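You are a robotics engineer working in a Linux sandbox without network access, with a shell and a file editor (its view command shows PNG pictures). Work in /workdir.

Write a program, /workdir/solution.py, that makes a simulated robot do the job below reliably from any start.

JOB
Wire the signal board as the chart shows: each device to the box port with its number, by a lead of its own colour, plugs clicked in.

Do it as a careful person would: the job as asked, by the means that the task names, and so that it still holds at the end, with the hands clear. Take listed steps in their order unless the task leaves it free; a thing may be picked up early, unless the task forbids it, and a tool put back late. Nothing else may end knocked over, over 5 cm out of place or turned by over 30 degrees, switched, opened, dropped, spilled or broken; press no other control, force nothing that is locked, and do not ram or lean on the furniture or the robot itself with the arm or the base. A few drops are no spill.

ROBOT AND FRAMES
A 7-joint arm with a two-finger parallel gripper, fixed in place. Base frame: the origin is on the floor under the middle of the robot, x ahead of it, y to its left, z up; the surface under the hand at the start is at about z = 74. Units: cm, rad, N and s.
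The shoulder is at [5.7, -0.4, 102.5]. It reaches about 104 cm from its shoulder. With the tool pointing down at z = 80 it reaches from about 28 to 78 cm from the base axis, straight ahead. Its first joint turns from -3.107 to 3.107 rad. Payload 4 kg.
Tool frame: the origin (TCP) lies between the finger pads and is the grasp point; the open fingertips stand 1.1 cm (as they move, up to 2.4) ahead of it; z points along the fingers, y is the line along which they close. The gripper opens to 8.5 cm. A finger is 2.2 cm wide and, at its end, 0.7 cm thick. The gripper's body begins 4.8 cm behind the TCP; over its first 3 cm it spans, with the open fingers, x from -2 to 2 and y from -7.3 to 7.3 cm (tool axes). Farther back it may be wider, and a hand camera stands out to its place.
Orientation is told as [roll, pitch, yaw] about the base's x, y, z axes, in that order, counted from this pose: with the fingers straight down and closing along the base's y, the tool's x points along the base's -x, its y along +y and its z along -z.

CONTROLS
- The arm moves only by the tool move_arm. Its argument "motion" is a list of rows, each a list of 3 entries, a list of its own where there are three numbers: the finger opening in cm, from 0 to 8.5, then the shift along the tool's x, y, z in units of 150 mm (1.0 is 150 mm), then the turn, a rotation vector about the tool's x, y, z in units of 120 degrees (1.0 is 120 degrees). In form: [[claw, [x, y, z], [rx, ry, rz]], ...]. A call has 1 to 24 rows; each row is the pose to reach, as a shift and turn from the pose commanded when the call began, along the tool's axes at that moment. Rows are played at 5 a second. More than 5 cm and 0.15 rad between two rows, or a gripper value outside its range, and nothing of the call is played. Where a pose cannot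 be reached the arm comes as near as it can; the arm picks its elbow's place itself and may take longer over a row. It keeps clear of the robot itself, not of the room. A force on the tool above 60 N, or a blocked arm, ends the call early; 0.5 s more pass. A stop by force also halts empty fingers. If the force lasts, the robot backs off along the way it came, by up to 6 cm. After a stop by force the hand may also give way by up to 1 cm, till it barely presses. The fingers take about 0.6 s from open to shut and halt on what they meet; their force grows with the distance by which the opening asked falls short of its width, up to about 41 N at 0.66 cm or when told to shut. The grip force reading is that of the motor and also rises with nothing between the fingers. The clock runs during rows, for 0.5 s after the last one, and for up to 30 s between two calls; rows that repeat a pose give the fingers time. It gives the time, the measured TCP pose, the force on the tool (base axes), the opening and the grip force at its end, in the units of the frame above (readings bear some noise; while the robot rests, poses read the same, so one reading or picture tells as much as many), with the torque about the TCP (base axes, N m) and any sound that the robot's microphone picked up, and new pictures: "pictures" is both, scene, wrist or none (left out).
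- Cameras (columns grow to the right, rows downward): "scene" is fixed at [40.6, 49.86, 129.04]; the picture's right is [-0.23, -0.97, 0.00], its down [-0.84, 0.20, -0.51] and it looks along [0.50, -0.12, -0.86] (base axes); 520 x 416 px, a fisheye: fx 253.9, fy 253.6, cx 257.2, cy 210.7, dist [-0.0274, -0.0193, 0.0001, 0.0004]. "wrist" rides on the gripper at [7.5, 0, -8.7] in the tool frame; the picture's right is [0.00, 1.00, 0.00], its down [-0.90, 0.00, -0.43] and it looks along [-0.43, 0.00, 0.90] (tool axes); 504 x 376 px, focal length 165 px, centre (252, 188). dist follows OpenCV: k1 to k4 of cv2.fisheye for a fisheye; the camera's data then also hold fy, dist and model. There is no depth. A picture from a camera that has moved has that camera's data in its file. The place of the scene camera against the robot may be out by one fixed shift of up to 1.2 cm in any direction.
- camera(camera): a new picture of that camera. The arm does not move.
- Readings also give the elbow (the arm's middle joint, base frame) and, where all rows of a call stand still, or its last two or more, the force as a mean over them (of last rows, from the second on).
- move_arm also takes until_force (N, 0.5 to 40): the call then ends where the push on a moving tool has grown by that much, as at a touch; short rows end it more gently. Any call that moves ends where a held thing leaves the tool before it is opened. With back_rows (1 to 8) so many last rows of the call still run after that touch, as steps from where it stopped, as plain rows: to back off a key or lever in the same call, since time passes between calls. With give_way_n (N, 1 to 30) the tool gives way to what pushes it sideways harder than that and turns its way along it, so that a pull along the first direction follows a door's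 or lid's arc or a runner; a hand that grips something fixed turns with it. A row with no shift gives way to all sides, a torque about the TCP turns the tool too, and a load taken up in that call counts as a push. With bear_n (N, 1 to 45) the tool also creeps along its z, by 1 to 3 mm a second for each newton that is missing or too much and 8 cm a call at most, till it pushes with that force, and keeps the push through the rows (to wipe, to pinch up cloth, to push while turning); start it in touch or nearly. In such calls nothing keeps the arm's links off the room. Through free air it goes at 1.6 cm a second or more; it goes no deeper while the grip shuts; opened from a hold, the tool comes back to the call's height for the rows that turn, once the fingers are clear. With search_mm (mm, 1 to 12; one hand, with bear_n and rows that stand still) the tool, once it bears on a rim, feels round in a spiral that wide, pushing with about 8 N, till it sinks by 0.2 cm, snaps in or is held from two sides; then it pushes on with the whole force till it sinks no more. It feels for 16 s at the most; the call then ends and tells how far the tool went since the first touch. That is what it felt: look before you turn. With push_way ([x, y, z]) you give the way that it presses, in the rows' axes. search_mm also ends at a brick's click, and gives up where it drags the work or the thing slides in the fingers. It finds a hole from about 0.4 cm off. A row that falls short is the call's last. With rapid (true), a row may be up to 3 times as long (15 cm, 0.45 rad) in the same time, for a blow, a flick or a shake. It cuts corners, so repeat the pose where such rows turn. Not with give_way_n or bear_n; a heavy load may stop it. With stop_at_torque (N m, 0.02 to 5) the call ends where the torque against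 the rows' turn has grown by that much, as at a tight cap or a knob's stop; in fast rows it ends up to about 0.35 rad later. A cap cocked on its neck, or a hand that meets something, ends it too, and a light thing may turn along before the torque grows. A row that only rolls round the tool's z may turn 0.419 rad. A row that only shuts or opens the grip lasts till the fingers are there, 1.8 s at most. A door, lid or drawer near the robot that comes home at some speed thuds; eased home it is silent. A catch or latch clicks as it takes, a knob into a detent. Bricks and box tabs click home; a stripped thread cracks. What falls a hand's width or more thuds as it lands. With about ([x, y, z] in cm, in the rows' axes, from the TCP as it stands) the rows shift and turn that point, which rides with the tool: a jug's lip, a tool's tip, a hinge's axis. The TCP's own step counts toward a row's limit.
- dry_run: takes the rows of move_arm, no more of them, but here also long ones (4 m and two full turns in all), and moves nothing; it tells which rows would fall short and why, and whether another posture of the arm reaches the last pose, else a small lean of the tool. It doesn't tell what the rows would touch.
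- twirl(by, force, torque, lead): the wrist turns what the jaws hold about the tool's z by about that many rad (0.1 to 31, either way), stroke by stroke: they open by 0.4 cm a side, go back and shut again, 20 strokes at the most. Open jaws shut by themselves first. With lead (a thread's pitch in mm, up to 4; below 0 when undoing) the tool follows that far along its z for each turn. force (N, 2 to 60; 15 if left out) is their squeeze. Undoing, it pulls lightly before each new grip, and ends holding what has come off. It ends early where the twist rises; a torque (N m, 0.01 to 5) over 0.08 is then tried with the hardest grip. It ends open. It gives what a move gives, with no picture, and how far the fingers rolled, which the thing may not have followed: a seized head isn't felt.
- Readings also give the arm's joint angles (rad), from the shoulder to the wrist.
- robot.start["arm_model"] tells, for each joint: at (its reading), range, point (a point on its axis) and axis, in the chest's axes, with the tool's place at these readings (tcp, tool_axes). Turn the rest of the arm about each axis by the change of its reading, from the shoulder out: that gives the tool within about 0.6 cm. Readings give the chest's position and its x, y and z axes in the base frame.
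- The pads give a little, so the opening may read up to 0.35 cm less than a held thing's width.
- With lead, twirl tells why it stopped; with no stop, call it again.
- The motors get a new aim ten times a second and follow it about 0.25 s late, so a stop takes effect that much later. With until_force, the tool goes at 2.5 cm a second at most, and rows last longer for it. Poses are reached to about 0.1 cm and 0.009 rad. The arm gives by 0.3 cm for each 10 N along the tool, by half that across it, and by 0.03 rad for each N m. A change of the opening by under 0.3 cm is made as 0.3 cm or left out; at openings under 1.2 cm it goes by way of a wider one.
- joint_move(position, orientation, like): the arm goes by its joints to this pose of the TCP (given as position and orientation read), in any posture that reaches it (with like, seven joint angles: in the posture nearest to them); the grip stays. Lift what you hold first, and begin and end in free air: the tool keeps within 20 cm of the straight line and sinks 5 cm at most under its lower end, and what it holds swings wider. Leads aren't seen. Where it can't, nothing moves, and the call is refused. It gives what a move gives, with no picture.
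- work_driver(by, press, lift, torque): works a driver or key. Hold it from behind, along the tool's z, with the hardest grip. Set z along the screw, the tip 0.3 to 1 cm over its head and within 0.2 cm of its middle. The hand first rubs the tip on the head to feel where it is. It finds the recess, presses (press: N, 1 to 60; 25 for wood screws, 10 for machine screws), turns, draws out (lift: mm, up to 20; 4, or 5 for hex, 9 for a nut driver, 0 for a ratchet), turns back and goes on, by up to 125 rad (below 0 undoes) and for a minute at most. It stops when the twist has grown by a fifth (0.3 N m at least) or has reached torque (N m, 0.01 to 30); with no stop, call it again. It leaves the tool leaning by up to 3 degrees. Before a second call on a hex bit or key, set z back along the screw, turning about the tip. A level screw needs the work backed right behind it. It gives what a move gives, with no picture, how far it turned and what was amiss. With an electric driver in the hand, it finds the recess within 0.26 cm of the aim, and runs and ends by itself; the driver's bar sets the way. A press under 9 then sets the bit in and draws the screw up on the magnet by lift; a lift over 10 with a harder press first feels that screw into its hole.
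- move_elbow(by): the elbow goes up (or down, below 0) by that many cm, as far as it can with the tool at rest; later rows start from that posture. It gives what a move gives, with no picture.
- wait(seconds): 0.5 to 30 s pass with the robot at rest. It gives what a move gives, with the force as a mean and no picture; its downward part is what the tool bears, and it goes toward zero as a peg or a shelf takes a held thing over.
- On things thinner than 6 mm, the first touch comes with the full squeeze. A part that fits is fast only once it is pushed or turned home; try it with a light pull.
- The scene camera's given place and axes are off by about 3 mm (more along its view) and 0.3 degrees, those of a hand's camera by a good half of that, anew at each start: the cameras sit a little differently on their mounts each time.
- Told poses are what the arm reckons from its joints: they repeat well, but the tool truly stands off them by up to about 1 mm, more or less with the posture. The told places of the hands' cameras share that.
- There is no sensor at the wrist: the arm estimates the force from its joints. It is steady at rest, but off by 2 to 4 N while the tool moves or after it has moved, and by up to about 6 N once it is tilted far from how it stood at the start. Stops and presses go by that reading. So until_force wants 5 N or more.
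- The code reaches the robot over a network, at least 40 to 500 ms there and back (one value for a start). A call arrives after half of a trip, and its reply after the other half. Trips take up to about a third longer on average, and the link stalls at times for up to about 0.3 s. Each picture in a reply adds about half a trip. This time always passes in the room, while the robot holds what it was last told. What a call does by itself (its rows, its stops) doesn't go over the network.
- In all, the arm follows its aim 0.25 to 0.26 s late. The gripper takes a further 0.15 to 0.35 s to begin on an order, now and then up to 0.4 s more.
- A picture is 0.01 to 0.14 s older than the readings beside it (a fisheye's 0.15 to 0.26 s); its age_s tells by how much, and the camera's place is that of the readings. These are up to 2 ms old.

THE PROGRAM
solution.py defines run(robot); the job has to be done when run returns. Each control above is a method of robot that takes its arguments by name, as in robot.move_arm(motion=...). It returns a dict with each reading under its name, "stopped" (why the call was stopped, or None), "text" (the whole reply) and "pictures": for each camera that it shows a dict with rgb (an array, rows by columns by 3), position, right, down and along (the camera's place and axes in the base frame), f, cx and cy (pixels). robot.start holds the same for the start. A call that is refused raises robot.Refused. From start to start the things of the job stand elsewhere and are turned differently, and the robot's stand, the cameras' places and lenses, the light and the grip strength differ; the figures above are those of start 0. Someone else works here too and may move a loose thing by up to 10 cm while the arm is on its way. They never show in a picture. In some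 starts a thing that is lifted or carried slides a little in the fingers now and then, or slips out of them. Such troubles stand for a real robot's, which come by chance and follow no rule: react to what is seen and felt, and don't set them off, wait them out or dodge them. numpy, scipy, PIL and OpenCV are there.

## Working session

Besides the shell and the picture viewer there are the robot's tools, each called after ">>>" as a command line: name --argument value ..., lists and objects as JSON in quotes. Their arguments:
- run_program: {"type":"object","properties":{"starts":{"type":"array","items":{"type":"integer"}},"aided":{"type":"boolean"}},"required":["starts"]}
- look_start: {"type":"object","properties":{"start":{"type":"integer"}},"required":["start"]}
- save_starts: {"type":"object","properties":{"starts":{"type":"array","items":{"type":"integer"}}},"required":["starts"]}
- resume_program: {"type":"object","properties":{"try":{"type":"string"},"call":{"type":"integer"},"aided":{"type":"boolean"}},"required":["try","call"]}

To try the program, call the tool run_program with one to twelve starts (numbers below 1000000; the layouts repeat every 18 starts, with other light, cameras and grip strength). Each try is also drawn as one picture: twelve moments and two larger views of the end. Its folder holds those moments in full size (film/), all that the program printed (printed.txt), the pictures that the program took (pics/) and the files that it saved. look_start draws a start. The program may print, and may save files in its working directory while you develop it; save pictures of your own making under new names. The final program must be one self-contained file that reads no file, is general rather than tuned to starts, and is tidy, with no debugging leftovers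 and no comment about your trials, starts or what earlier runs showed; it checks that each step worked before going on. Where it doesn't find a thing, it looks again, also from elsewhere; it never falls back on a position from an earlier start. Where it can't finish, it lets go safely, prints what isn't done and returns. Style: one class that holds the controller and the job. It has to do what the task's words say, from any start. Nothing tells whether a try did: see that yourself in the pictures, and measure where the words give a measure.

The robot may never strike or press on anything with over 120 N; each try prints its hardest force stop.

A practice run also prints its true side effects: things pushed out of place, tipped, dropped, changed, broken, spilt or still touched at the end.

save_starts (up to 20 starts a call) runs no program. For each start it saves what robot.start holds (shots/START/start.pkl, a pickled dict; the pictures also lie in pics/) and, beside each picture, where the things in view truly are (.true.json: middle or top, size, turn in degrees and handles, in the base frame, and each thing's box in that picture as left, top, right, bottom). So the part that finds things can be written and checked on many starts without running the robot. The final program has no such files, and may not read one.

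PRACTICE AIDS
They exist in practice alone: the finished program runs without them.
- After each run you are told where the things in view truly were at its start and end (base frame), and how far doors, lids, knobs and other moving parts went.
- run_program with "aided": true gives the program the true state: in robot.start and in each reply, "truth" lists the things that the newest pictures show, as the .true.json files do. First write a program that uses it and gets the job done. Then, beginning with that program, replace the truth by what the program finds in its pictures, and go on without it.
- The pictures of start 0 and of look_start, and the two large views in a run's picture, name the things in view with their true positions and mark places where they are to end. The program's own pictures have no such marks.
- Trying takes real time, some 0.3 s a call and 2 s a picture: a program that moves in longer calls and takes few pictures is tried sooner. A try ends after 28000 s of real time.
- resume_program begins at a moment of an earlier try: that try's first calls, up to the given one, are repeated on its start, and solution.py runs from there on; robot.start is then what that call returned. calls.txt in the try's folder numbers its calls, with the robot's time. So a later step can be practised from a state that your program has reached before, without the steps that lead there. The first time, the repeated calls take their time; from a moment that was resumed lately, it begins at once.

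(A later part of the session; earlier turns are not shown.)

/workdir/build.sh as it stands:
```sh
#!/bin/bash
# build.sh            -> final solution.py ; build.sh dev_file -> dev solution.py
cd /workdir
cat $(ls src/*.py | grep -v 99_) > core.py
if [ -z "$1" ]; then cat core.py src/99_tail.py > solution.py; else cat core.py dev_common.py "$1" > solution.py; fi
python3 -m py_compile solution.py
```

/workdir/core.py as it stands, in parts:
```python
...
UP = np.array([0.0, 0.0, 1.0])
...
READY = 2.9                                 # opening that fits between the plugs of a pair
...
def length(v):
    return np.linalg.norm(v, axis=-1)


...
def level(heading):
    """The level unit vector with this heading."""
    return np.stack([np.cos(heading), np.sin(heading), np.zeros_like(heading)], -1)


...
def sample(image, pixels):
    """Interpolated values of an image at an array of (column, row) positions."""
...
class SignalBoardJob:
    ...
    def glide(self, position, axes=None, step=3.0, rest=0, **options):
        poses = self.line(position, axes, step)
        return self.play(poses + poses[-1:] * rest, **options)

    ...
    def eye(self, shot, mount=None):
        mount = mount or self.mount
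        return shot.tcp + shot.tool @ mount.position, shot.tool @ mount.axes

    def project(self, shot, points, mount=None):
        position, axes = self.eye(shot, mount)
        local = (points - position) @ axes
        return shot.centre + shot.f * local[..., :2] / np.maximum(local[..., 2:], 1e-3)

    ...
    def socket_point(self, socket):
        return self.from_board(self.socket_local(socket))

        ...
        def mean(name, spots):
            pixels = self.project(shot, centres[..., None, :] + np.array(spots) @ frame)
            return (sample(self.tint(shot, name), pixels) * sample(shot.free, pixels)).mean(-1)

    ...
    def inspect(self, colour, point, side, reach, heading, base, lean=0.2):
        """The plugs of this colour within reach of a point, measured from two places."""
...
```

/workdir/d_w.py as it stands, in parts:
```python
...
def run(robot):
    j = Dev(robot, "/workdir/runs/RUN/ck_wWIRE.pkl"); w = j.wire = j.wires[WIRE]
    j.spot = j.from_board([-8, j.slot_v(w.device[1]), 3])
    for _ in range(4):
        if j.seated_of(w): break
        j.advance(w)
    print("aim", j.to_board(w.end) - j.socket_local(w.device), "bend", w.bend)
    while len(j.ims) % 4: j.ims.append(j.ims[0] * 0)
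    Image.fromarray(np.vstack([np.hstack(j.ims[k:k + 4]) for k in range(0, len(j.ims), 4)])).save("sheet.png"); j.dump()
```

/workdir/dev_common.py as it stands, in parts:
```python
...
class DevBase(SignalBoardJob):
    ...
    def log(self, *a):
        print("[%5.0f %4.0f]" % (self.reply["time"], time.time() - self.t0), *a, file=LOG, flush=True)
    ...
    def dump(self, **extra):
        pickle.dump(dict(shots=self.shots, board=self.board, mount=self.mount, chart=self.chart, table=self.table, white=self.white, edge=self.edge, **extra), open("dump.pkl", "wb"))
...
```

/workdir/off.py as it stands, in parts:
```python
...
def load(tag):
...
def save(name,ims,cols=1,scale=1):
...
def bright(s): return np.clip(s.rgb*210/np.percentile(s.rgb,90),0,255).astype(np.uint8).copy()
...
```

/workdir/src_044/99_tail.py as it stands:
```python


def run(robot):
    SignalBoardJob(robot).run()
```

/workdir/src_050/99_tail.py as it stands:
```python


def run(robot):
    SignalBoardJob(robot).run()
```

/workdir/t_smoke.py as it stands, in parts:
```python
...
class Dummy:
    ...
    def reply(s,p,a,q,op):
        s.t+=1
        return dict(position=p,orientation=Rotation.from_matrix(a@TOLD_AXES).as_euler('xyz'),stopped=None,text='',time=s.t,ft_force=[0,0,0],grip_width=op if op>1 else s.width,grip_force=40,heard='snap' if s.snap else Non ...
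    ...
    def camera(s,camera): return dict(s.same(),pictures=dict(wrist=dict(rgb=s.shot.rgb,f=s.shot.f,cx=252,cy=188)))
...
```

```bash
cd /workdir && awk '$2>150 && $2<162' runs/050_start30/calls.txt; echo; for r in 043_start8 041_start10; do tail -32 runs/$r/solution.py | cut -c1-200; grep -n "camera" runs/$r/calls.txt | tail -8; tail -3 runs/$r/calls.txt; cat runs/$r/printed.txt | cut -c1-200; done; awk '$1>515 && $1<524' runs/038_start8/calls.txt; awk '$1>429 && $1<438' runs/038_start10/calls.txt; grep -B4 "call 522" runs/038_start8/log.txt | cut -c1-150;  grep -B4 "call 436" runs/038_start10/log.txt | cut -c1-150
```

```text
75 151.0 s move_arm
76 152.3 s move_arm
77 153.5 s move_arm
78 154.4 s move_arm
79 156.0 s move_arm
80 157.2 s move_arm
81 160.3 s move_arm
82 161.8 s move_arm

    def lead_text(self, A, sock):
        cc, B = self.lead_state(A)
        if cc is None: return "unseen"
        s = self.socket_local(sock) - [0, 0, 4]
        f = lambda p: "(%.0f %.0f %.0f)" % tuple(self.to_board(p) - s)
        if B is None: return "tail%s" % f(cc[-1]) + " via " + f(cc[1]) + f(cc[2])
        w = unit(B - cc[-1])
        return "B(%5.1f %5.1f %4.1f h%4d p%3d)" % (*(self.to_board(B - 0.425 * w) - s), np.degrees(heading_of(w)), np.degrees(np.arcsin(w[2]))) + " via " + f(cc[1]) + f(cc[2])
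class Dev(DevBase):
    LIMIT = 3600
    def trace(self, *a):
        if a[0] == "FREE END" and self.robot.last.get("truth") is not None:
            a = a + ("|", self.lead_text(self.socket_point(self.wire.device) + 2.1 * UP, self.wire.device), "bend", self.wire.bend)
        super().trace(*a)
    def check_sockets(self, known):
        super().check_sockets(known); self.trace("looked")
    def work(self):
        self.log("survey", self.board.origin, len(self.loose)); super().work()
    def advance(self, wire):
        self.wire = wire
        if wire.steps == 1:
            wire.steps = 0; self.checkpoint("w%d" % [w is wire for w in self.wires].index(True)); wire.steps = 1
        if wire.steps > 12 or self.reply["time"] > self.LIMIT: raise SystemExit
        super().advance(wire)
def run(robot):
    Dev.survey = lambda s: None; j = Dev(robot, "/workdir/runs/038_start8/ck_w8.pkl")
    try:
        j.run(); j.log("END", len(j.seated))
    except SystemExit: j.log("STOPPED")
    except Exception:
        j.log(traceback.format_exc()[-900:])
    j.dump()
770:770 1514.0 s camera
772:772 1516.0 s camera
795:795 1564.0 s camera
797:797 1565.9 s camera
799:799 1567.7 s camera
801:801 1569.7 s camera
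803:803 1571.6 s camera
805:805 1573.5 s camera
804 1573.4 s move_arm
805 1573.5 s camera
806 1574.8 s move_arm
Every device is wired to its port.
        r = reply or self.robot.last
        T = r.get("truth") or []
        for t in T:
            if "lead" in t["name"]:
                c = np.array(t["corners"])
                for cc in (c, c[::-1]):
                    if length(cc[0] - A) < 3.6:
                        ps = [p for p in T if "plug" in p["name"] and length(np.array(p["centre"]) - cc[-1]) < 3.2]
                        ps.sort(key=lambda p: abs(length(np.array(p["centre"]) - cc[-1]) - 2.67))
                        B = np.array(ps[0]["centre"]) if ps else None
                        return cc, B
        return None, None
    def lead_text(self, A, sock):
        cc, B = self.lead_state(A)
        if cc is None: return "unseen"
        s = self.socket_local(sock) - [0, 0, 4]
        f = lambda p: "(%.0f %.0f %.0f)" % tuple(self.to_board(p) - s)
        if B is None: return "tail%s" % f(cc[-1]) + " via " + f(cc[1]) + f(cc[2])
        w = unit(B - cc[-1])
        return "B(%5.1f %5.1f %4.1f h%4d p%3d)" % (*(self.to_board(B - 0.425 * w) - s), np.degrees(heading_of(w)), np.degrees(np.arcsin(w[2]))) + " via " + f(cc[1]) + f(cc[2])
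from PIL import Image
def run(robot):
    j = DevBase(robot, "/workdir/runs/038_start10/ck_w6.pkl")
    j.aim = (j.position, j.axes); j.opening = 2.4; j.held = None
    p, a = j.aim; ims = []
    side = a[:, 1] * np.sign(a[0, 1])
    for back, out in ((3, 0), (3, 2), (3, 4), (3, 6), (6, 7), (12, 7)):
        j.glide(p - back * a[:, 2] + out * side, step=1.0, rest=2)
        print(back, out, j.reply["ft_force"], j.reply["wrist_torque"], j.reply.get("heard"))
        w = robot.camera(camera="wrist")["pictures"]["wrist"]["rgb"]; s = robot.camera(camera="scene")["pictures"]["scene"]["rgb"]
        ims.append(np.hstack([w[:, :400], cv2.resize(s[210:320, 300:410], (376, 376), interpolation=cv2.INTER_CUBIC)]))
    Image.fromarray(np.vstack([np.hstack(ims[k:k + 2]) for k in (0, 2, 4)]).astype(np.uint8)).resize((1164, 846)).save("sheet.png")
443:443 862.8 s camera
444:444 862.9 s camera
446:446 864.6 s camera
447:447 864.7 s camera
449:449 866.5 s camera
450:450 866.6 s camera
452:452 869.0 s camera
453:453 869.1 s camera
451 868.9 s move_arm
452 869.0 s camera
453 869.1 s camera
3 0 [4.0, 0.7, -1.8] [0.01, -0.18, 0.17] None
3 2 [-0.4, 2.4, -4.2] [0.39, -0.32, -0.26] None
3 4 [1.4, 0.4, -2.0] [0.24, -0.28, -0.06] None
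3 6 [2.4, 1.3, -3.8] [0.49, -0.33, 0.14] None
6 7 [1.9, -1.5, -1.5] [0.32, -0.2, 0.11] None
12 7 [1.9, 0.2, -3.9] [0.52, -0.19, 0.07] None
516 1009.0 s move_arm
517 1010.2 s move_arm
518 1011.6 s move_arm
519 1013.0 s move_arm
520 1014.0 s move_arm
521 1015.6 s move_arm
522 1018.1 s move_arm
523 1022.0 s move_arm
430 850.1 s move_arm
431 851.4 s move_arm
432 852.4 s move_arm
433 855.4 s move_arm
434 856.3 s move_arm
435 857.9 s move_arm
436 861.1 s move_arm
437 865.7 s move_arm
[  989  764] grip 1.57 25.1 [-0.07  0.03  1.89] [-0.91  0.    0.41] [-24.     0.     0.     0.9   -0.1    2.9    0.45] [-10.69   1.32   0.11] #64
[  990  765] insertion ('port', 6) -105.0 0.46 #64
[ 1008  785] PECKS ('port', 6) 0.02 [-0.06, -0.31] [-0.25  0.  ] #64
[ 1013  791] PUSH True -0.37/6 -0.69/12 -1.13/13 [0.07 0.23] [0.08 0.25] #64
[ 1018  799] HEARD pop call 522
[  828  639] grip 1.55 35.1 [-0.06 -0.    1.92] [-0.91  0.    0.41] [-24.     0.     0.     0.9   -0.1    2.9    0.45] [-2.1   1.72  0.11] #51
[  830  640] insertion ('port', 6) -105.0 0.46 #51
[  848  675] PECKS ('port', 6) -0.02 [-0.06, -0.45] [-0.25  0.  ] #51
[  855  685] PUSH True -0.48/9 -0.65/16 -0.70/18 -1.07/14 [0.05 0.07] [0.08 0.11] #51
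[  861  692] HEARD pop call 436
```

```bash
cd /workdir && cat > d_q.py <<'E'
class Dev(DevBase):
    def pic(self, tag):
        r = self.robot.camera(camera="wrist")
        self.pics.append(cv2.putText(np.ascontiguousarray(r["pictures"]["wrist"]["rgb"][..., ::-1]), tag, (5, 20), 0, 0.6, (0, 0, 255), 2))
    def sheet(self):
        p = self.pics + [0 * self.pics[0]] * (-len(self.pics) % 3)
        cv2.imwrite("sheet.png", np.vstack([np.hstack(p[i:i + 3]) for i in range(0, len(p), 3)]))
def run(robot):
    j = Dev(robot, "/workdir/runs/RUN/ck_wWIRE.pkl"); j.pics = []
    j.aim = (j.position, j.axes); j.opening = READY - 0.5; j.held = None
    position, axes = j.aim
    back = -axes[:, 2]; side = axes[:, 1] * np.sign(axes[:, 1] @ j.board.axes[:, 0])
    j.pic("0")
    clear = position + 3.0 * back
    j.glide(clear, step=1.5); j.pic("clear")
    for b, s, u in EXIT:
        ok = j.glide(clear + b * back + s * side + u * UP, step=0.4, until_force=7, rest=1); j.pic("%s %s" % ((b, s, u), ok)); print(b, s, u, ok, j.reply["ft_force"], j.reply.get("heard"))
        if not ok: break
    j.sheet()
E
cat > mkq.sh <<'E'
sed "s/RUN/$1/; s/WIRE/$2/g; s/EXIT/$3/" d_q.py > d_r.py; ./build.sh d_r.py
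E
chmod +x mkq.sh; ./mkq.sh 050_start38 6 "((0,2.5,3),(0,5,6),(2,5,12),(8,5,16))"
```

```text
(no output)
```

>>> resume_program --try "050_start38" --call 465

```text
start 38: the program ran to its end; ended at 1005 s after 9 calls; force stops 0; side effects: sb yellow6 lead is still touched; picture: runs/055_start38/film.png
truly, at the start (base frame, cm): yellow lead middle [62.5, 38.3, 74.3]; yellow plug middle [60.3, 28.5, 74.8], turned 107.0 degrees; yellow plug middle [63.7, 28.3, 74.8], turned 156.0 degrees; blue lead middle [40.4, 38.8, 74.3]; blue plug middle [40.6, 28.8, 74.8], turned 57.0 degrees; blue plug middle [43.9, 29.4, 74.8], turned 162.0 degrees; yellow lead middle [67.5, 42.0, 74.3]; yellow plug middle [67.8, 31.9, 74.8], turned 121.0 degrees; yellow plug middle [71.1, 32.5, 74.8], turned 170.0 degrees; blue lead middle [55.6, 36.5, 74.3]; blue plug middle [53.3, 26.7, 74.8], turned 43.0 degrees; blue plug middle [56.7, 26.5, 74.8], turned 148.0 degrees; red lead middle [37.2, -5.5, 74.3]; red plug middle [36.9, 4.7, 74.8], turned -161.0 degrees; red plug middle [40.2, 4.2, 74.8], turned -34.0 degrees; blue lead middle [62.0, -34.6, 74.3]
truly, at the end (base frame, cm): yellow lead middle [58.6, 12.3, 85.0]; yellow plug middle [51.2, 10.4, 79.6], turned 144.0 degrees; yellow plug middle [60.3, 6.2, 79.6], turned -53.0 degrees; blue lead middle [56.8, 19.7, 80.6]; blue plug middle [51.3, 14.7, 79.6], turned 94.0 degrees; blue plug middle [60.3, 18.8, 79.6], turned -41.0 degrees; yellow lead middle [58.7, -1.5, 84.6]; yellow plug middle [51.2, -6.4, 79.6], turned 122.0 degrees; yellow plug middle [60.3, -2.2, 79.6], turned -79.0 degrees; blue lead middle [56.3, 8.6, 84.0]; blue plug middle [51.2, 6.2, 79.6], turned 125.0 degrees; blue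 plug middle [60.3, 14.6, 79.6], turned -84.0 degrees; red lead middle [55.5, 6.7, 85.0]; red plug middle [51.2, 2.0, 79.6], turned -91.0 degrees; red plug middle [60.3, 2.0, 79.6], turned -138.0 degrees; blue lead middle [62.1, -34.6, 74.3]
0 2.5 3 True [3.4, -0.5, 0.5] None
0 5 6 True [0.0, 0.3, -3.3] None
2 5 12 False [1.4, 2.1, -1.0] None
```

```bash
cd /workdir && ./mkq.sh 050_start30 0 "((0,2.5,3),(0,5,6),(2,5,12),(8,5,16))"
```

```text
(no output)
```

>>> resume_program --try "050_start30" --call 79

```text
start 30: the program ran to its end; ended at 172 s after 11 calls; force stops 0; side effects: none; picture: runs/056_start30/film.png
truly, at the start (base frame, cm): yellow lead middle [75.9, 27.1, 74.4]; yellow plug middle [71.9, 17.8, 74.8], turned 166.0 degrees; yellow plug middle [75.1, 17.1, 74.8], turned 165.0 degrees; blue lead middle [44.3, 35.1, 74.3]; blue plug middle [44.5, 25.1, 74.8], turned 57.0 degrees; blue plug middle [47.8, 25.7, 74.8], turned 163.0 degrees; yellow lead middle [76.3, 33.9, 74.3]; yellow plug middle [69.6, 26.5, 74.8], turned 1.0 degrees; yellow plug middle [72.2, 24.8, 74.8], turned 123.0 degrees; blue lead middle [55.7, 37.9, 74.3]; blue plug middle [58.4, 28.2, 74.8], turned 72.0 degrees; blue plug middle [61.5, 29.7, 74.8], turned 177.0 degrees; red lead middle [41.8, 2.2, 74.3]; red plug middle [41.6, 12.4, 74.8], turned -162.0 degrees; red plug middle [45.0, 11.8, 74.8], turned -35.0 degrees; blue lead middle [66.8, -34.8, 74.3]
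truly, at the end (base frame, cm): yellow lead middle [75.9, 27.1, 74.4]; yellow plug middle [71.9, 17.8, 74.8], turned 166.0 degrees; blue lead middle [65.0, 15.4, 84.4]; yellow lead middle [76.3, 33.9, 74.3]; yellow plug middle [69.6, 26.5, 74.8], turned 1.0 degrees; yellow plug middle [72.2, 24.8, 74.8], turned 123.0 degrees; blue lead middle [55.7, 37.9, 74.3]; blue plug middle [58.4, 28.2, 74.8], turned 72.0 degrees; blue plug middle [61.5, 29.7, 74.8], turned 177.0 degrees; red lead middle [41.8, 2.1, 74.3]; red plug middle [41.6, 12.4, 74.8], turned -62.0 degrees; red plug middle [44.9, 11.6, 74.8], turned -27.0 degrees; blue lead middle [66.8, -34.8, 74.3]; blue plug middle [65.3, -24.8, 74.8], turned -87.0 degrees; blue plug middle [68.7, -24.9, 74.8], turned -150.0 degrees; yellow lead middle [60.2, -34.5, 74.3]
0 2.5 3 True [-1.7, 1.7, -2.1] None
0 5 6 True [-6.6, 2.5, -4.2] None
2 5 12 True [0.0, 1.4, -3.3] None
8 5 16 True [0.4, 3.5, -1.8] None
```

```bash
cd /workdir && ./mkq.sh 038_start10 6 "((0,2.5,3),(0,5,6),(2,5,12),(8,5,16))"
```

```text
(no output)
```

>>> resume_program --try "038_start10" --call 435

```text
start 10: the program ran to its end; ended at 874 s after 11 calls; force stops 0; side effects: none; picture: runs/057_start10/film.png
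truly, at the start (base frame, cm): yellow lead middle [74.9, 30.9, 74.3]; yellow plug middle [71.9, 21.2, 74.8], turned 99.0 degrees; yellow plug middle [75.2, 20.8, 74.8], turned 143.0 degrees; blue lead middle [53.5, 40.0, 74.3]; blue plug middle [52.0, 30.1, 74.8], turned 48.0 degrees; blue plug middle [55.4, 30.2, 74.8], turned 153.0 degrees; yellow lead middle [75.4, 40.4, 74.4]; yellow plug middle [74.7, 30.3, 74.8], turned -39.0 degrees; yellow plug middle [78.2, 30.7, 74.8], turned 14.0 degrees; blue lead middle [60.7, 37.0, 74.3]; blue plug middle [58.7, 27.2, 74.8], turned 45.0 degrees; blue plug middle [62.0, 27.1, 74.8], turned 150.0 degrees; red lead middle [45.7, -10.0, 74.3]; red plug middle [44.7, -0.1, 74.8], turned -162.0 degrees; red plug middle [48.1, -0.3, 74.8], turned -72.0 degrees; blue lead middle [67.9, -36.1, 74.3]
truly, at the end (base frame, cm): yellow lead middle [64.0, 17.4, 86.2]; yellow plug middle [56.3, 18.7, 79.6], turned 114.0 degrees; yellow plug middle [65.3, 10.5, 79.6], turned -38.0 degrees; blue lead middle [60.7, 21.1, 82.3]; blue plug middle [56.3, 14.7, 79.6], turned 101.0 degrees; blue plug middle [65.3, 18.8, 79.6], turned -58.0 degrees; yellow lead middle [63.0, 11.4, 87.4]; yellow plug middle [56.2, 10.4, 79.6], turned 145.0 degrees; yellow plug middle [65.3, 6.2, 79.6], turned -62.0 degrees; blue lead middle [60.1, 13.5, 82.0]; blue plug middle [56.2, 6.1, 79.6], turned 127.0 degrees; red lead middle [60.2, -0.8, 81.6]; red plug middle [56.2, 2.0, 79.6], turned -90.0 degrees; red plug middle [65.3, 2.0, 79.6], turned -68.0 degrees; yellow lead middle [60.5, -8.6, 81.6]; yellow lead middle [63.5, -1.4, 84.5]
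0 2.5 3 True [2.3, -0.1, -3.8] None
0 5 6 True [1.4, 0.4, -3.1] None
2 5 12 True [3.1, 0.9, -2.4] None
8 5 16 True [1.3, -0.3, -3.6] None
```

```bash
cd /workdir && python3 - <<'E'
from PIL import Image
import numpy as np
ims=[np.array(Image.open('runs/%s/sheet.png'%r).convert('RGB')) for r in ('055_start38','056_start30','057_start10')]
rows=[np.hstack([i[:376,504:1512], i[376:752,0:504]]) for i in ims]
Image.fromarray(np.vstack(rows)).save('v/s.png')
E
```

```text
(no output)
```

View /workdir/v/s.png

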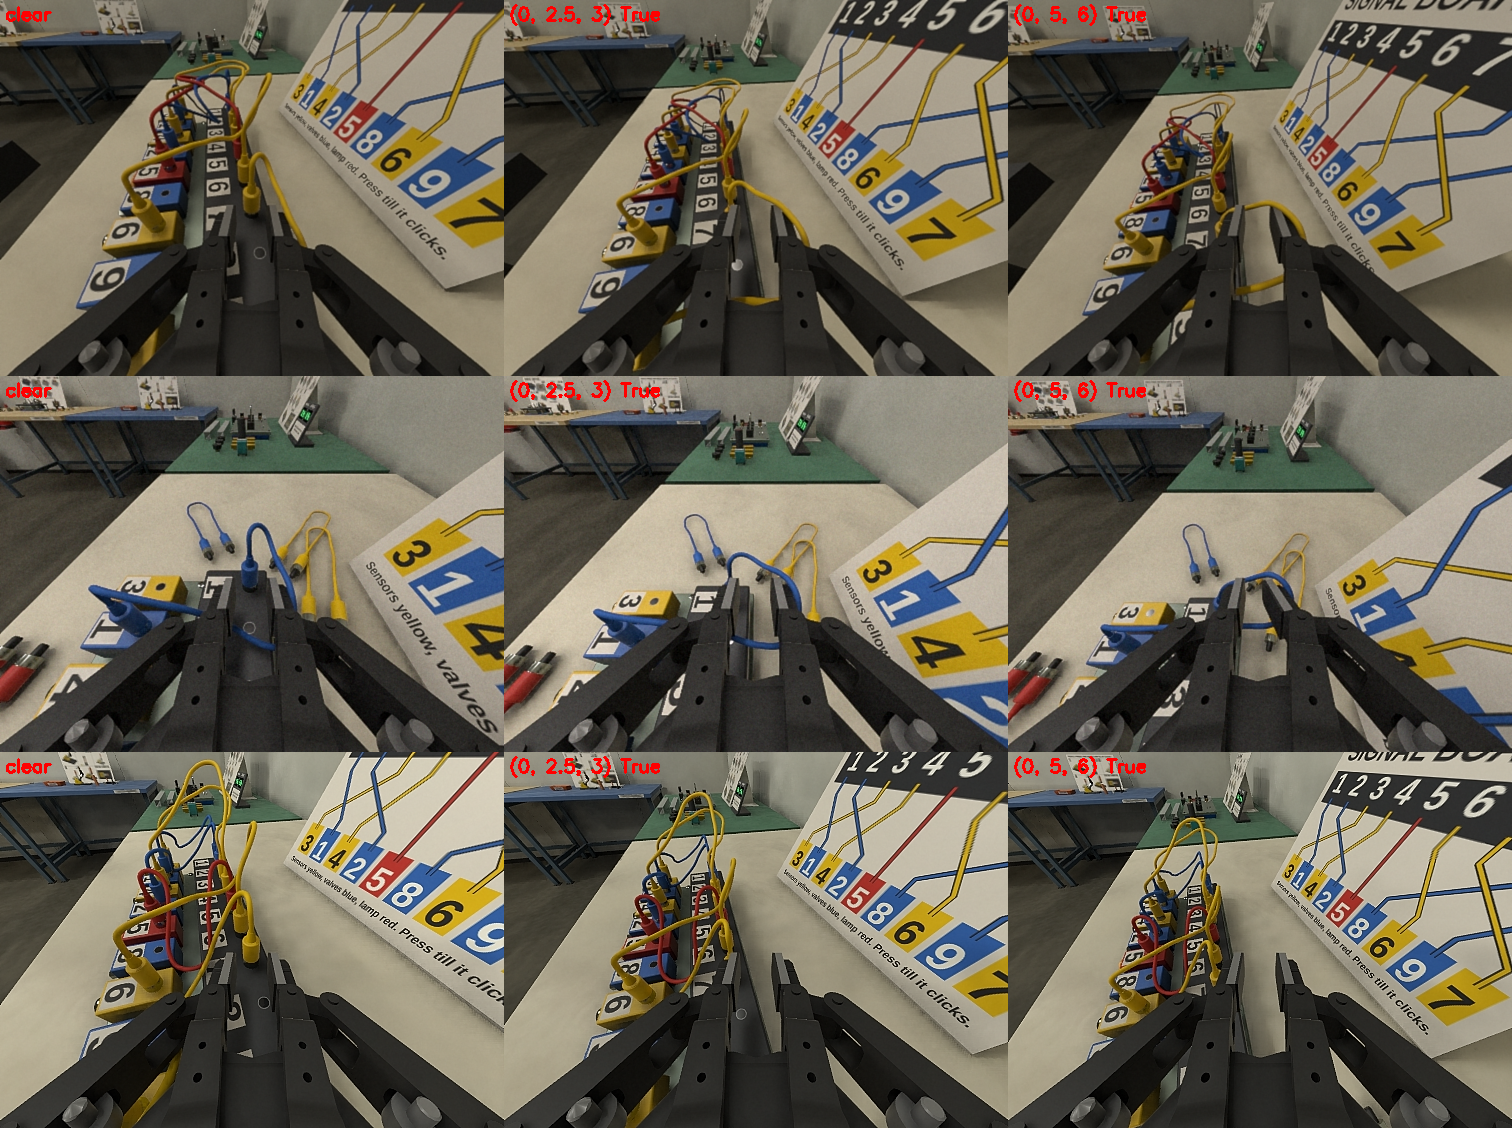

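```bash
cd /workdir && ./mkq.sh 050_start30 0 "((0,0,3),(0,0,6),(0,0,10),(8,0,14))"
```

```text
(no output)
```

>>> resume_program --try "050_start30" --call 79

```text
start 30: the program ran to its end; ended at 171 s after 12 calls; force stops 0; side effects: none; picture: runs/058_start30/film.png
truly, at the start (base frame, cm): yellow lead middle [75.9, 27.1, 74.4]; yellow plug middle [71.9, 17.8, 74.8], turned 166.0 degrees; yellow plug middle [75.1, 17.1, 74.8], turned 165.0 degrees; blue lead middle [44.3, 35.1, 74.3]; blue plug middle [44.5, 25.1, 74.8], turned 57.0 degrees; blue plug middle [47.8, 25.7, 74.8], turned 163.0 degrees; yellow lead middle [76.3, 33.9, 74.3]; yellow plug middle [69.6, 26.5, 74.8], turned 1.0 degrees; yellow plug middle [72.2, 24.8, 74.8], turned 123.0 degrees; blue lead middle [55.7, 37.9, 74.3]; blue plug middle [58.4, 28.2, 74.8], turned 72.0 degrees; blue plug middle [61.5, 29.7, 74.8], turned 177.0 degrees; red lead middle [41.8, 2.2, 74.3]; red plug middle [41.6, 12.4, 74.8], turned -162.0 degrees; red plug middle [45.0, 11.8, 74.8], turned -35.0 degrees; blue lead middle [66.8, -34.8, 74.3]
truly, at the end (base frame, cm): yellow lead middle [75.9, 27.1, 74.4]; blue lead middle [63.9, 15.1, 82.6]; blue plug middle [65.3, 18.9, 79.6], turned -43.0 degrees; yellow lead middle [76.3, 33.9, 74.3]; yellow plug middle [69.6, 26.5, 74.8], turned 1.0 degrees; blue lead middle [55.7, 37.9, 74.3]; blue plug middle [58.4, 28.2, 74.8], turned 72.0 degrees; blue plug middle [61.5, 29.7, 74.8], turned 177.0 degrees; red lead middle [41.8, 2.1, 74.3]; red plug middle [41.6, 12.4, 74.8], turned -62.0 degrees; red plug middle [44.9, 11.6, 74.8], turned -27.0 degrees; blue lead middle [66.8, -34.8, 74.3]; blue plug middle [65.3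, -24.8, 74.8], turned -87.0 degrees; blue plug middle [68.7, -24.9, 74.8], turned -150.0 degrees; yellow lead middle [60.2, -34.5, 74.3]; yellow plug middle [58.5, -24.6, 74.8], turned -39.0 degrees
0 0 3 True [0.0, 1.6, -2.3] None
0 0 6 True [0.8, 1.0, -0.9] None
0 0 10 True [-1.0, 1.6, -2.2] None
8 0 14 True [0.9, 2.9, -1.8] None
```

```bash
cd /workdir && ./mkq.sh 038_start10 6 "((0,0,3),(0,0,6),(0,0,10),(8,0,14))"
```

```text
(no output)
```

>>> resume_program --try "038_start10" --call 435

```text
start 10: the program ran to its end; ended at 873 s after 12 calls; force stops 0; side effects: none; picture: runs/059_start10/film.png
truly, at the start (base frame, cm): yellow lead middle [74.9, 30.9, 74.3]; yellow plug middle [71.9, 21.2, 74.8], turned 99.0 degrees; yellow plug middle [75.2, 20.8, 74.8], turned 143.0 degrees; blue lead middle [53.5, 40.0, 74.3]; blue plug middle [52.0, 30.1, 74.8], turned 48.0 degrees; blue plug middle [55.4, 30.2, 74.8], turned 153.0 degrees; yellow lead middle [75.4, 40.4, 74.4]; yellow plug middle [74.7, 30.3, 74.8], turned -39.0 degrees; yellow plug middle [78.2, 30.7, 74.8], turned 14.0 degrees; blue lead middle [60.7, 37.0, 74.3]; blue plug middle [58.7, 27.2, 74.8], turned 45.0 degrees; blue plug middle [62.0, 27.1, 74.8], turned 150.0 degrees; red lead middle [45.7, -10.0, 74.3]; red plug middle [44.7, -0.1, 74.8], turned -162.0 degrees; red plug middle [48.1, -0.3, 74.8], turned -72.0 degrees; blue lead middle [67.9, -36.1, 74.3]
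truly, at the end (base frame, cm): yellow lead middle [64.0, 17.4, 86.2]; yellow plug middle [56.3, 18.7, 79.6], turned 114.0 degrees; yellow plug middle [65.3, 10.5, 79.6], turned -38.0 degrees; blue lead middle [60.7, 21.1, 82.3]; blue plug middle [56.3, 14.7, 79.6], turned 101.0 degrees; blue plug middle [65.3, 18.8, 79.6], turned -58.0 degrees; yellow lead middle [63.0, 11.4, 87.4]; yellow plug middle [56.2, 10.4, 79.6], turned 145.0 degrees; yellow plug middle [65.3, 6.2, 79.6], turned -62.0 degrees; blue lead middle [60.1, 13.5, 82.0]; blue plug middle [56.2, 6.1, 79.6], turned 127.0 degrees; blue plug middle [65.3, 14.6, 79.6], turned -45.0 degrees; red lead middle [60.2, -0.9, 81.5]; red plug middle [56.2, 2.0, 79.6], turned -90.0 degrees; red plug middle [65.3, 2.0, 79.6], turned -68.0 degrees; yellow lead middle [60.2, -7.9, 81.8]
0 0 3 True [1.7, 0.3, -4.1] None
0 0 6 True [2.1, 1.8, -3.5] None
0 0 10 True [2.1, -1.2, -2.3] None
8 0 14 True [3.0, 0.2, -3.1] None
```

```bash
cd /workdir && cat off.py | head -50; cat > t_e.py <<'E'
import sys, glob, pickle, numpy as np
from off import *
import core
rows = []
for d in sorted(glob.glob('runs/050_*') + glob.glob('runs/044_*')):
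    try: j, shots = load(d)
    except Exception as e: print(d, e); continue
    for k, s in enumerate(shots):
        T = s.truth or []
        P = np.array([t['centre'] for t in T if 'plug' in t['name']] + [[0, 0, 0]])
        for row in ('device', 'port'):
            for slot in range(9):
                point, circle = j.socket_point((row, slot)), core.level(np.arange(12) * np.pi / 6)
                sight = j.eye(s)[0] - point
                pixels = j.project(s, point + np.array([0.15 * circle, circle]))
                if core.length(sight[:2]) > 0.45 * sight[2] or core.sample(s.free, pixels).min() < 0.9 or sight[2] < 24: continue
                val = core.sample(s.rgb / j.white, pixels)
                hole, ring = np.ptp(val, axis=-1)
                light = np.percentile(s.rgb.max(-1)[s.free > 0], 80)
                seated = core.length(P - point - [0, 0, 1.6]).min() < 0.8
                rows.append((d, k, row, slot, seated, hole.mean() / light, np.percentile(ring, 30) / light, val[0].max(-1).mean() / light, s.time))
pickle.dump(rows, open('v/empty.pkl', 'wb')); print(len(rows))
E
python3 - <<'E'
import inspect, off
print(inspect.getsource(off.load))
E
```

```text
# offline helpers
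import pickle,glob,sys,numpy as np,cv2,time
from core import *
np.set_printoptions(precision=2,suppress=True,linewidth=200)
class FakeRobot:
    class Refused(Exception): pass
def load(tag):
    d=sorted(glob.glob('runs/*'+tag))[-1]
    st=int(d.split('start')[-1])
    D=pickle.load(open(d+'/dump.pkl','rb'))
    r=FakeRobot(); r.start=pickle.load(open('shots/%d/start.pkl'%(st%18),'rb'))
    j=SignalBoardJob(r); j.mount=D['mount']; j.board=D['board']; j.chart=D['chart']
    for k in ('table','white','edge'):
        if k in D: setattr(j,k,D[k])
    shots=[]
    for s in D['shots']:
        s.rgb=s.rgb.astype(np.float32); s.tints={}
        if not hasattr(s,'free'):
            rows,columns=np.indices(s.rgb.shape[:2])
            s.free=(rows<s.centre[1]+4.5+0.6*np.maximum(np.abs(columns-s.centre[0])-50,0)).astype(np.float32)
        shots.append(s)
    return j,shots,D
def save(name,ims,cols=1,scale=1):
    ims=[np.clip(i,0,255).astype(np.uint8) for i in ims]
    ims=[np.dstack([i]*3) if i.ndim==2 else i for i in ims]
    H=max(i.shape[0] for i in ims);W=max(i.shape[1] for i in ims)
    ims=[cv2.copyMakeBorder(i,0,H-i.shape[0]+2,0,W-i.shape[1]+2,cv2.BORDER_CONSTANT) for i in ims]
    while len(ims)%cols: ims.append(ims[0]*0)
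    im=np.vstack([np.hstack(ims[i:i+cols]) for i in range(0,len(ims),cols)])
    if scale!=1: im=cv2.resize(im,None,fx=scale,fy=scale,interpolation=cv2.INTER_CUBIC if scale>1 else cv2.INTER_AREA)
    cv2.imwrite('v/'+name+'.png',im[...,::-1])
def draw_plug(j,s,im,p,col=(255,0,255),k=1):
    f=axes_from(p.way,np.cross(p.way,p.centre-j.eye(s)[0])); c=np.array([level(a) for a in np.arange(16)*np.pi/8])@f.T
    for part in (BARREL,PIN):
        r=(j.project(s,np.concatenate([p.centre+a*p.way+b*c for a,b in part]))+.5)*k-.5
        cv2.polylines(im,[(cv2.convexHull(r.astype(np.float32))*16).astype(np.int32)],True,col,1,cv2.LINE_AA,4)
def bright(s): return np.clip(s.rgb*210/np.percentile(s.rgb,90),0,255).astype(np.uint8).copy()
def from_ck(tag,w):
    d=sorted(glob.glob('runs/*'+tag))[-1]
    j=SignalBoardJob.__new__(SignalBoardJob); j.__dict__.update(pickle.load(open(d+'/ck_w%d.pkl'%w,'rb'))); j.trace=lambda *a:print(*a); return j
def put(j,q):
    j.joints=np.array(q,float); t,a,_,_=j.forward(j.joints[None]); j.position,j.axes=t[0],a[0]; j.aim=(t[0],a[0])
def why(j,chain,count=28):
    st=j.spread(chain,count)[0]; ax=attitude(st[:,3:]); q=j.joints[None].copy(); out=[]
    for k in range(count):
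        a,m=j.approach_joints(q,st[k:k+1,:3],ax[k:k+1],3)
        P,R=j.hand_at(st[k,:3],ax[k],READY); gap=(np.minimum(j.fixture_gap(P),P[:,2]-j.table-0.5)-R).min()
        print(k,st[k,:3],np.degrees(st[k,3:]),a[0],"miss %.3f jump %.2f gap %.1f arm %.1f"%(m[0],np.abs(a-q).max(),gap,j.arm_gap(a)[0])); q=a
def load(tag):
    d=sorted(glob.glob('runs/*'+tag))[-1]
    st=int(d.split('start')[-1])
    D=pickle.load(open(d+'/dump.pkl','rb'))
    r=FakeRobot(); r.start=pickle.load(open('shots/%d/start.pkl'%(st%18),'rb'))
    j=SignalBoardJob(r); j.mount=D['mount']; j.board=D['board']; j.chart=D['chart']
    for k in ('table','white','edge'):
        if k in D: setattr(j,k,D[k])
    shots=[]
    for s in D['shots']:
        s.rgb=s.rgb.astype(np.float32); s.tints={}
        if not hasattr(s,'free'):
            rows,columns=np.indices(s.rgb.shape[:2])
            s.free=(rows<s.centre[1]+4.5+0.6*np.maximum(np.abs(columns-s.centre[0])-50,0)).astype(np.float32)
        shots.append(s)
    return j,shots,D
```

```bash
cd /workdir && sed -i "s/try: j, shots = load(d)/try: j, shots, _ = load(d[5:])/" t_e.py && python3 t_e.py && python3 - <<'E'
import pickle, numpy as np
R=pickle.load(open('v/empty.pkl','rb'))
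for row in ('device','port'):
  for seated in (True,False):
    r=[x for x in R if x[2]==row and x[4]==seated]
    a=np.array([x[5:8] for x in r]); old=a[:,0]<np.maximum(0.48*a[:,1],0.07)
    print(row,seated,len(r),'old says empty',old.sum(),'chroma',np.percentile(a[:,0],[0,1,10,50,90,99]).round(2),'bright',np.percentile(a[:,2],[0,1,10,50,90,99]).round(2), 'bright|old', np.percentile(a[old,2],[0,10,50,90,99,100]).round(2) if old.any() else '')
    if seated:
        for x,o in zip(r,old):
            if o: print('  ',x[0],x[1],x[3],np.round(x[5:8],2))
E
```

```text
2651
device True 706 old says empty 5 chroma [0.1  0.15 0.28 0.43 0.59 0.81] bright [0.26 0.32 0.4  0.58 0.78 0.92] bright|old [0.26 0.29 0.4  0.52 0.56 0.57]
   runs/044_start22 189 0 [0.14 0.33 0.46]
   runs/050_start43 136 3 [0.12 0.29 0.57]
   runs/050_start43 159 3 [0.13 0.29 0.4 ]
   runs/050_start43 202 3 [0.13 0.33 0.34]
   runs/050_start43 267 3 [0.1  0.29 0.26]
device False 786 old says empty 392 chroma [0.01 0.02 0.07 0.26 0.54 0.76] bright [0.08 0.12 0.19 0.43 0.76 1.39] bright|old [0.08 0.16 0.27 0.52 1.26 1.5 ]
port True 558 old says empty 0 chroma [0.18 0.22 0.32 0.48 0.63 0.69] bright [0.34 0.38 0.46 0.63 0.81 0.95] bright|old 
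port False 601 old says empty 277 chroma [0.   0.   0.01 0.33 0.61 0.71] bright [0.1  0.11 0.17 0.5  0.84 1.03] bright|old [0.1  0.13 0.21 0.28 0.48 0.49]
```

```bash
cd /workdir && python3 - <<'E'
import pickle, numpy as np, re, collections
from off import *
R=pickle.load(open('v/empty.pkl','rb'))
first={}
for d in set(x[0] for x in R):
    for l in open(d+'/log.txt'):
        m=re.match(r"\[\s*(\d+).*PECKS \('(\w+)', (\d)\)",l)
        if m: first.setdefault((d,m[2],int(m[3])),int(m[1]))
E=[x for x in R if x[8]<first.get((x[0],x[2],x[3]),1e9)-30]
for row in ('device','port'):
    r=[x for x in E if x[2]==row]; a=np.array([x[5:8] for x in r]); old=a[:,0]<np.maximum(0.48*a[:,1],0.07)
    print(row,len(r),old.sum(),'chroma',np.percentile(a[:,0],[0,10,50,75,90,99]).round(2),'ratio',np.percentile(a[:,0]/a[:,1],[0,10,50,75,90,99]).round(2),'bright',np.percentile(a[:,2],[0,10,50,75,90,99]).round(2))
r=[x for x in E if x[2]=='device']; rng=np.random.default_rng(0)
pick=[r[i] for i in rng.choice(len(r),30,replace=False)]+[x for x in R if x[4] and x[2]=='device' and x[5]<0.48*x[6]]
pick.sort(key=lambda x:(x[4],x[0])); ims=[]; last=None
for x in pick:
    if x[0]!=last: j,shots,_=load(x[0][5:]); last=x[0]
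    s=shots[x[1]]; c=j.project(s,j.socket_point((x[2],x[3])))
    im=cv2.resize(cv2.getRectSubPix(bright(s),(33,33),tuple(map(float,c))),(198,198),interpolation=cv2.INTER_CUBIC)
    ims.append(cv2.putText(im,'%d %.2f %.2f %.2f'%(x[4],*x[5:8]),(2,14),0,0.5,(255,0,255),1))
save('s',ims,7)
E
```

```text
device 297 268 chroma [0.01 0.05 0.19 0.25 0.29 0.39] ratio [0.01 0.07 0.31 0.4  0.48 0.64] bright [0.08 0.18 0.31 0.4  0.54 1.13]
port 238 226 chroma [0.   0.01 0.02 0.03 0.05 0.2 ] ratio [0.09 0.23 0.48 0.62 0.85 4.29] bright [0.1  0.15 0.22 0.25 0.3  1.19]
```

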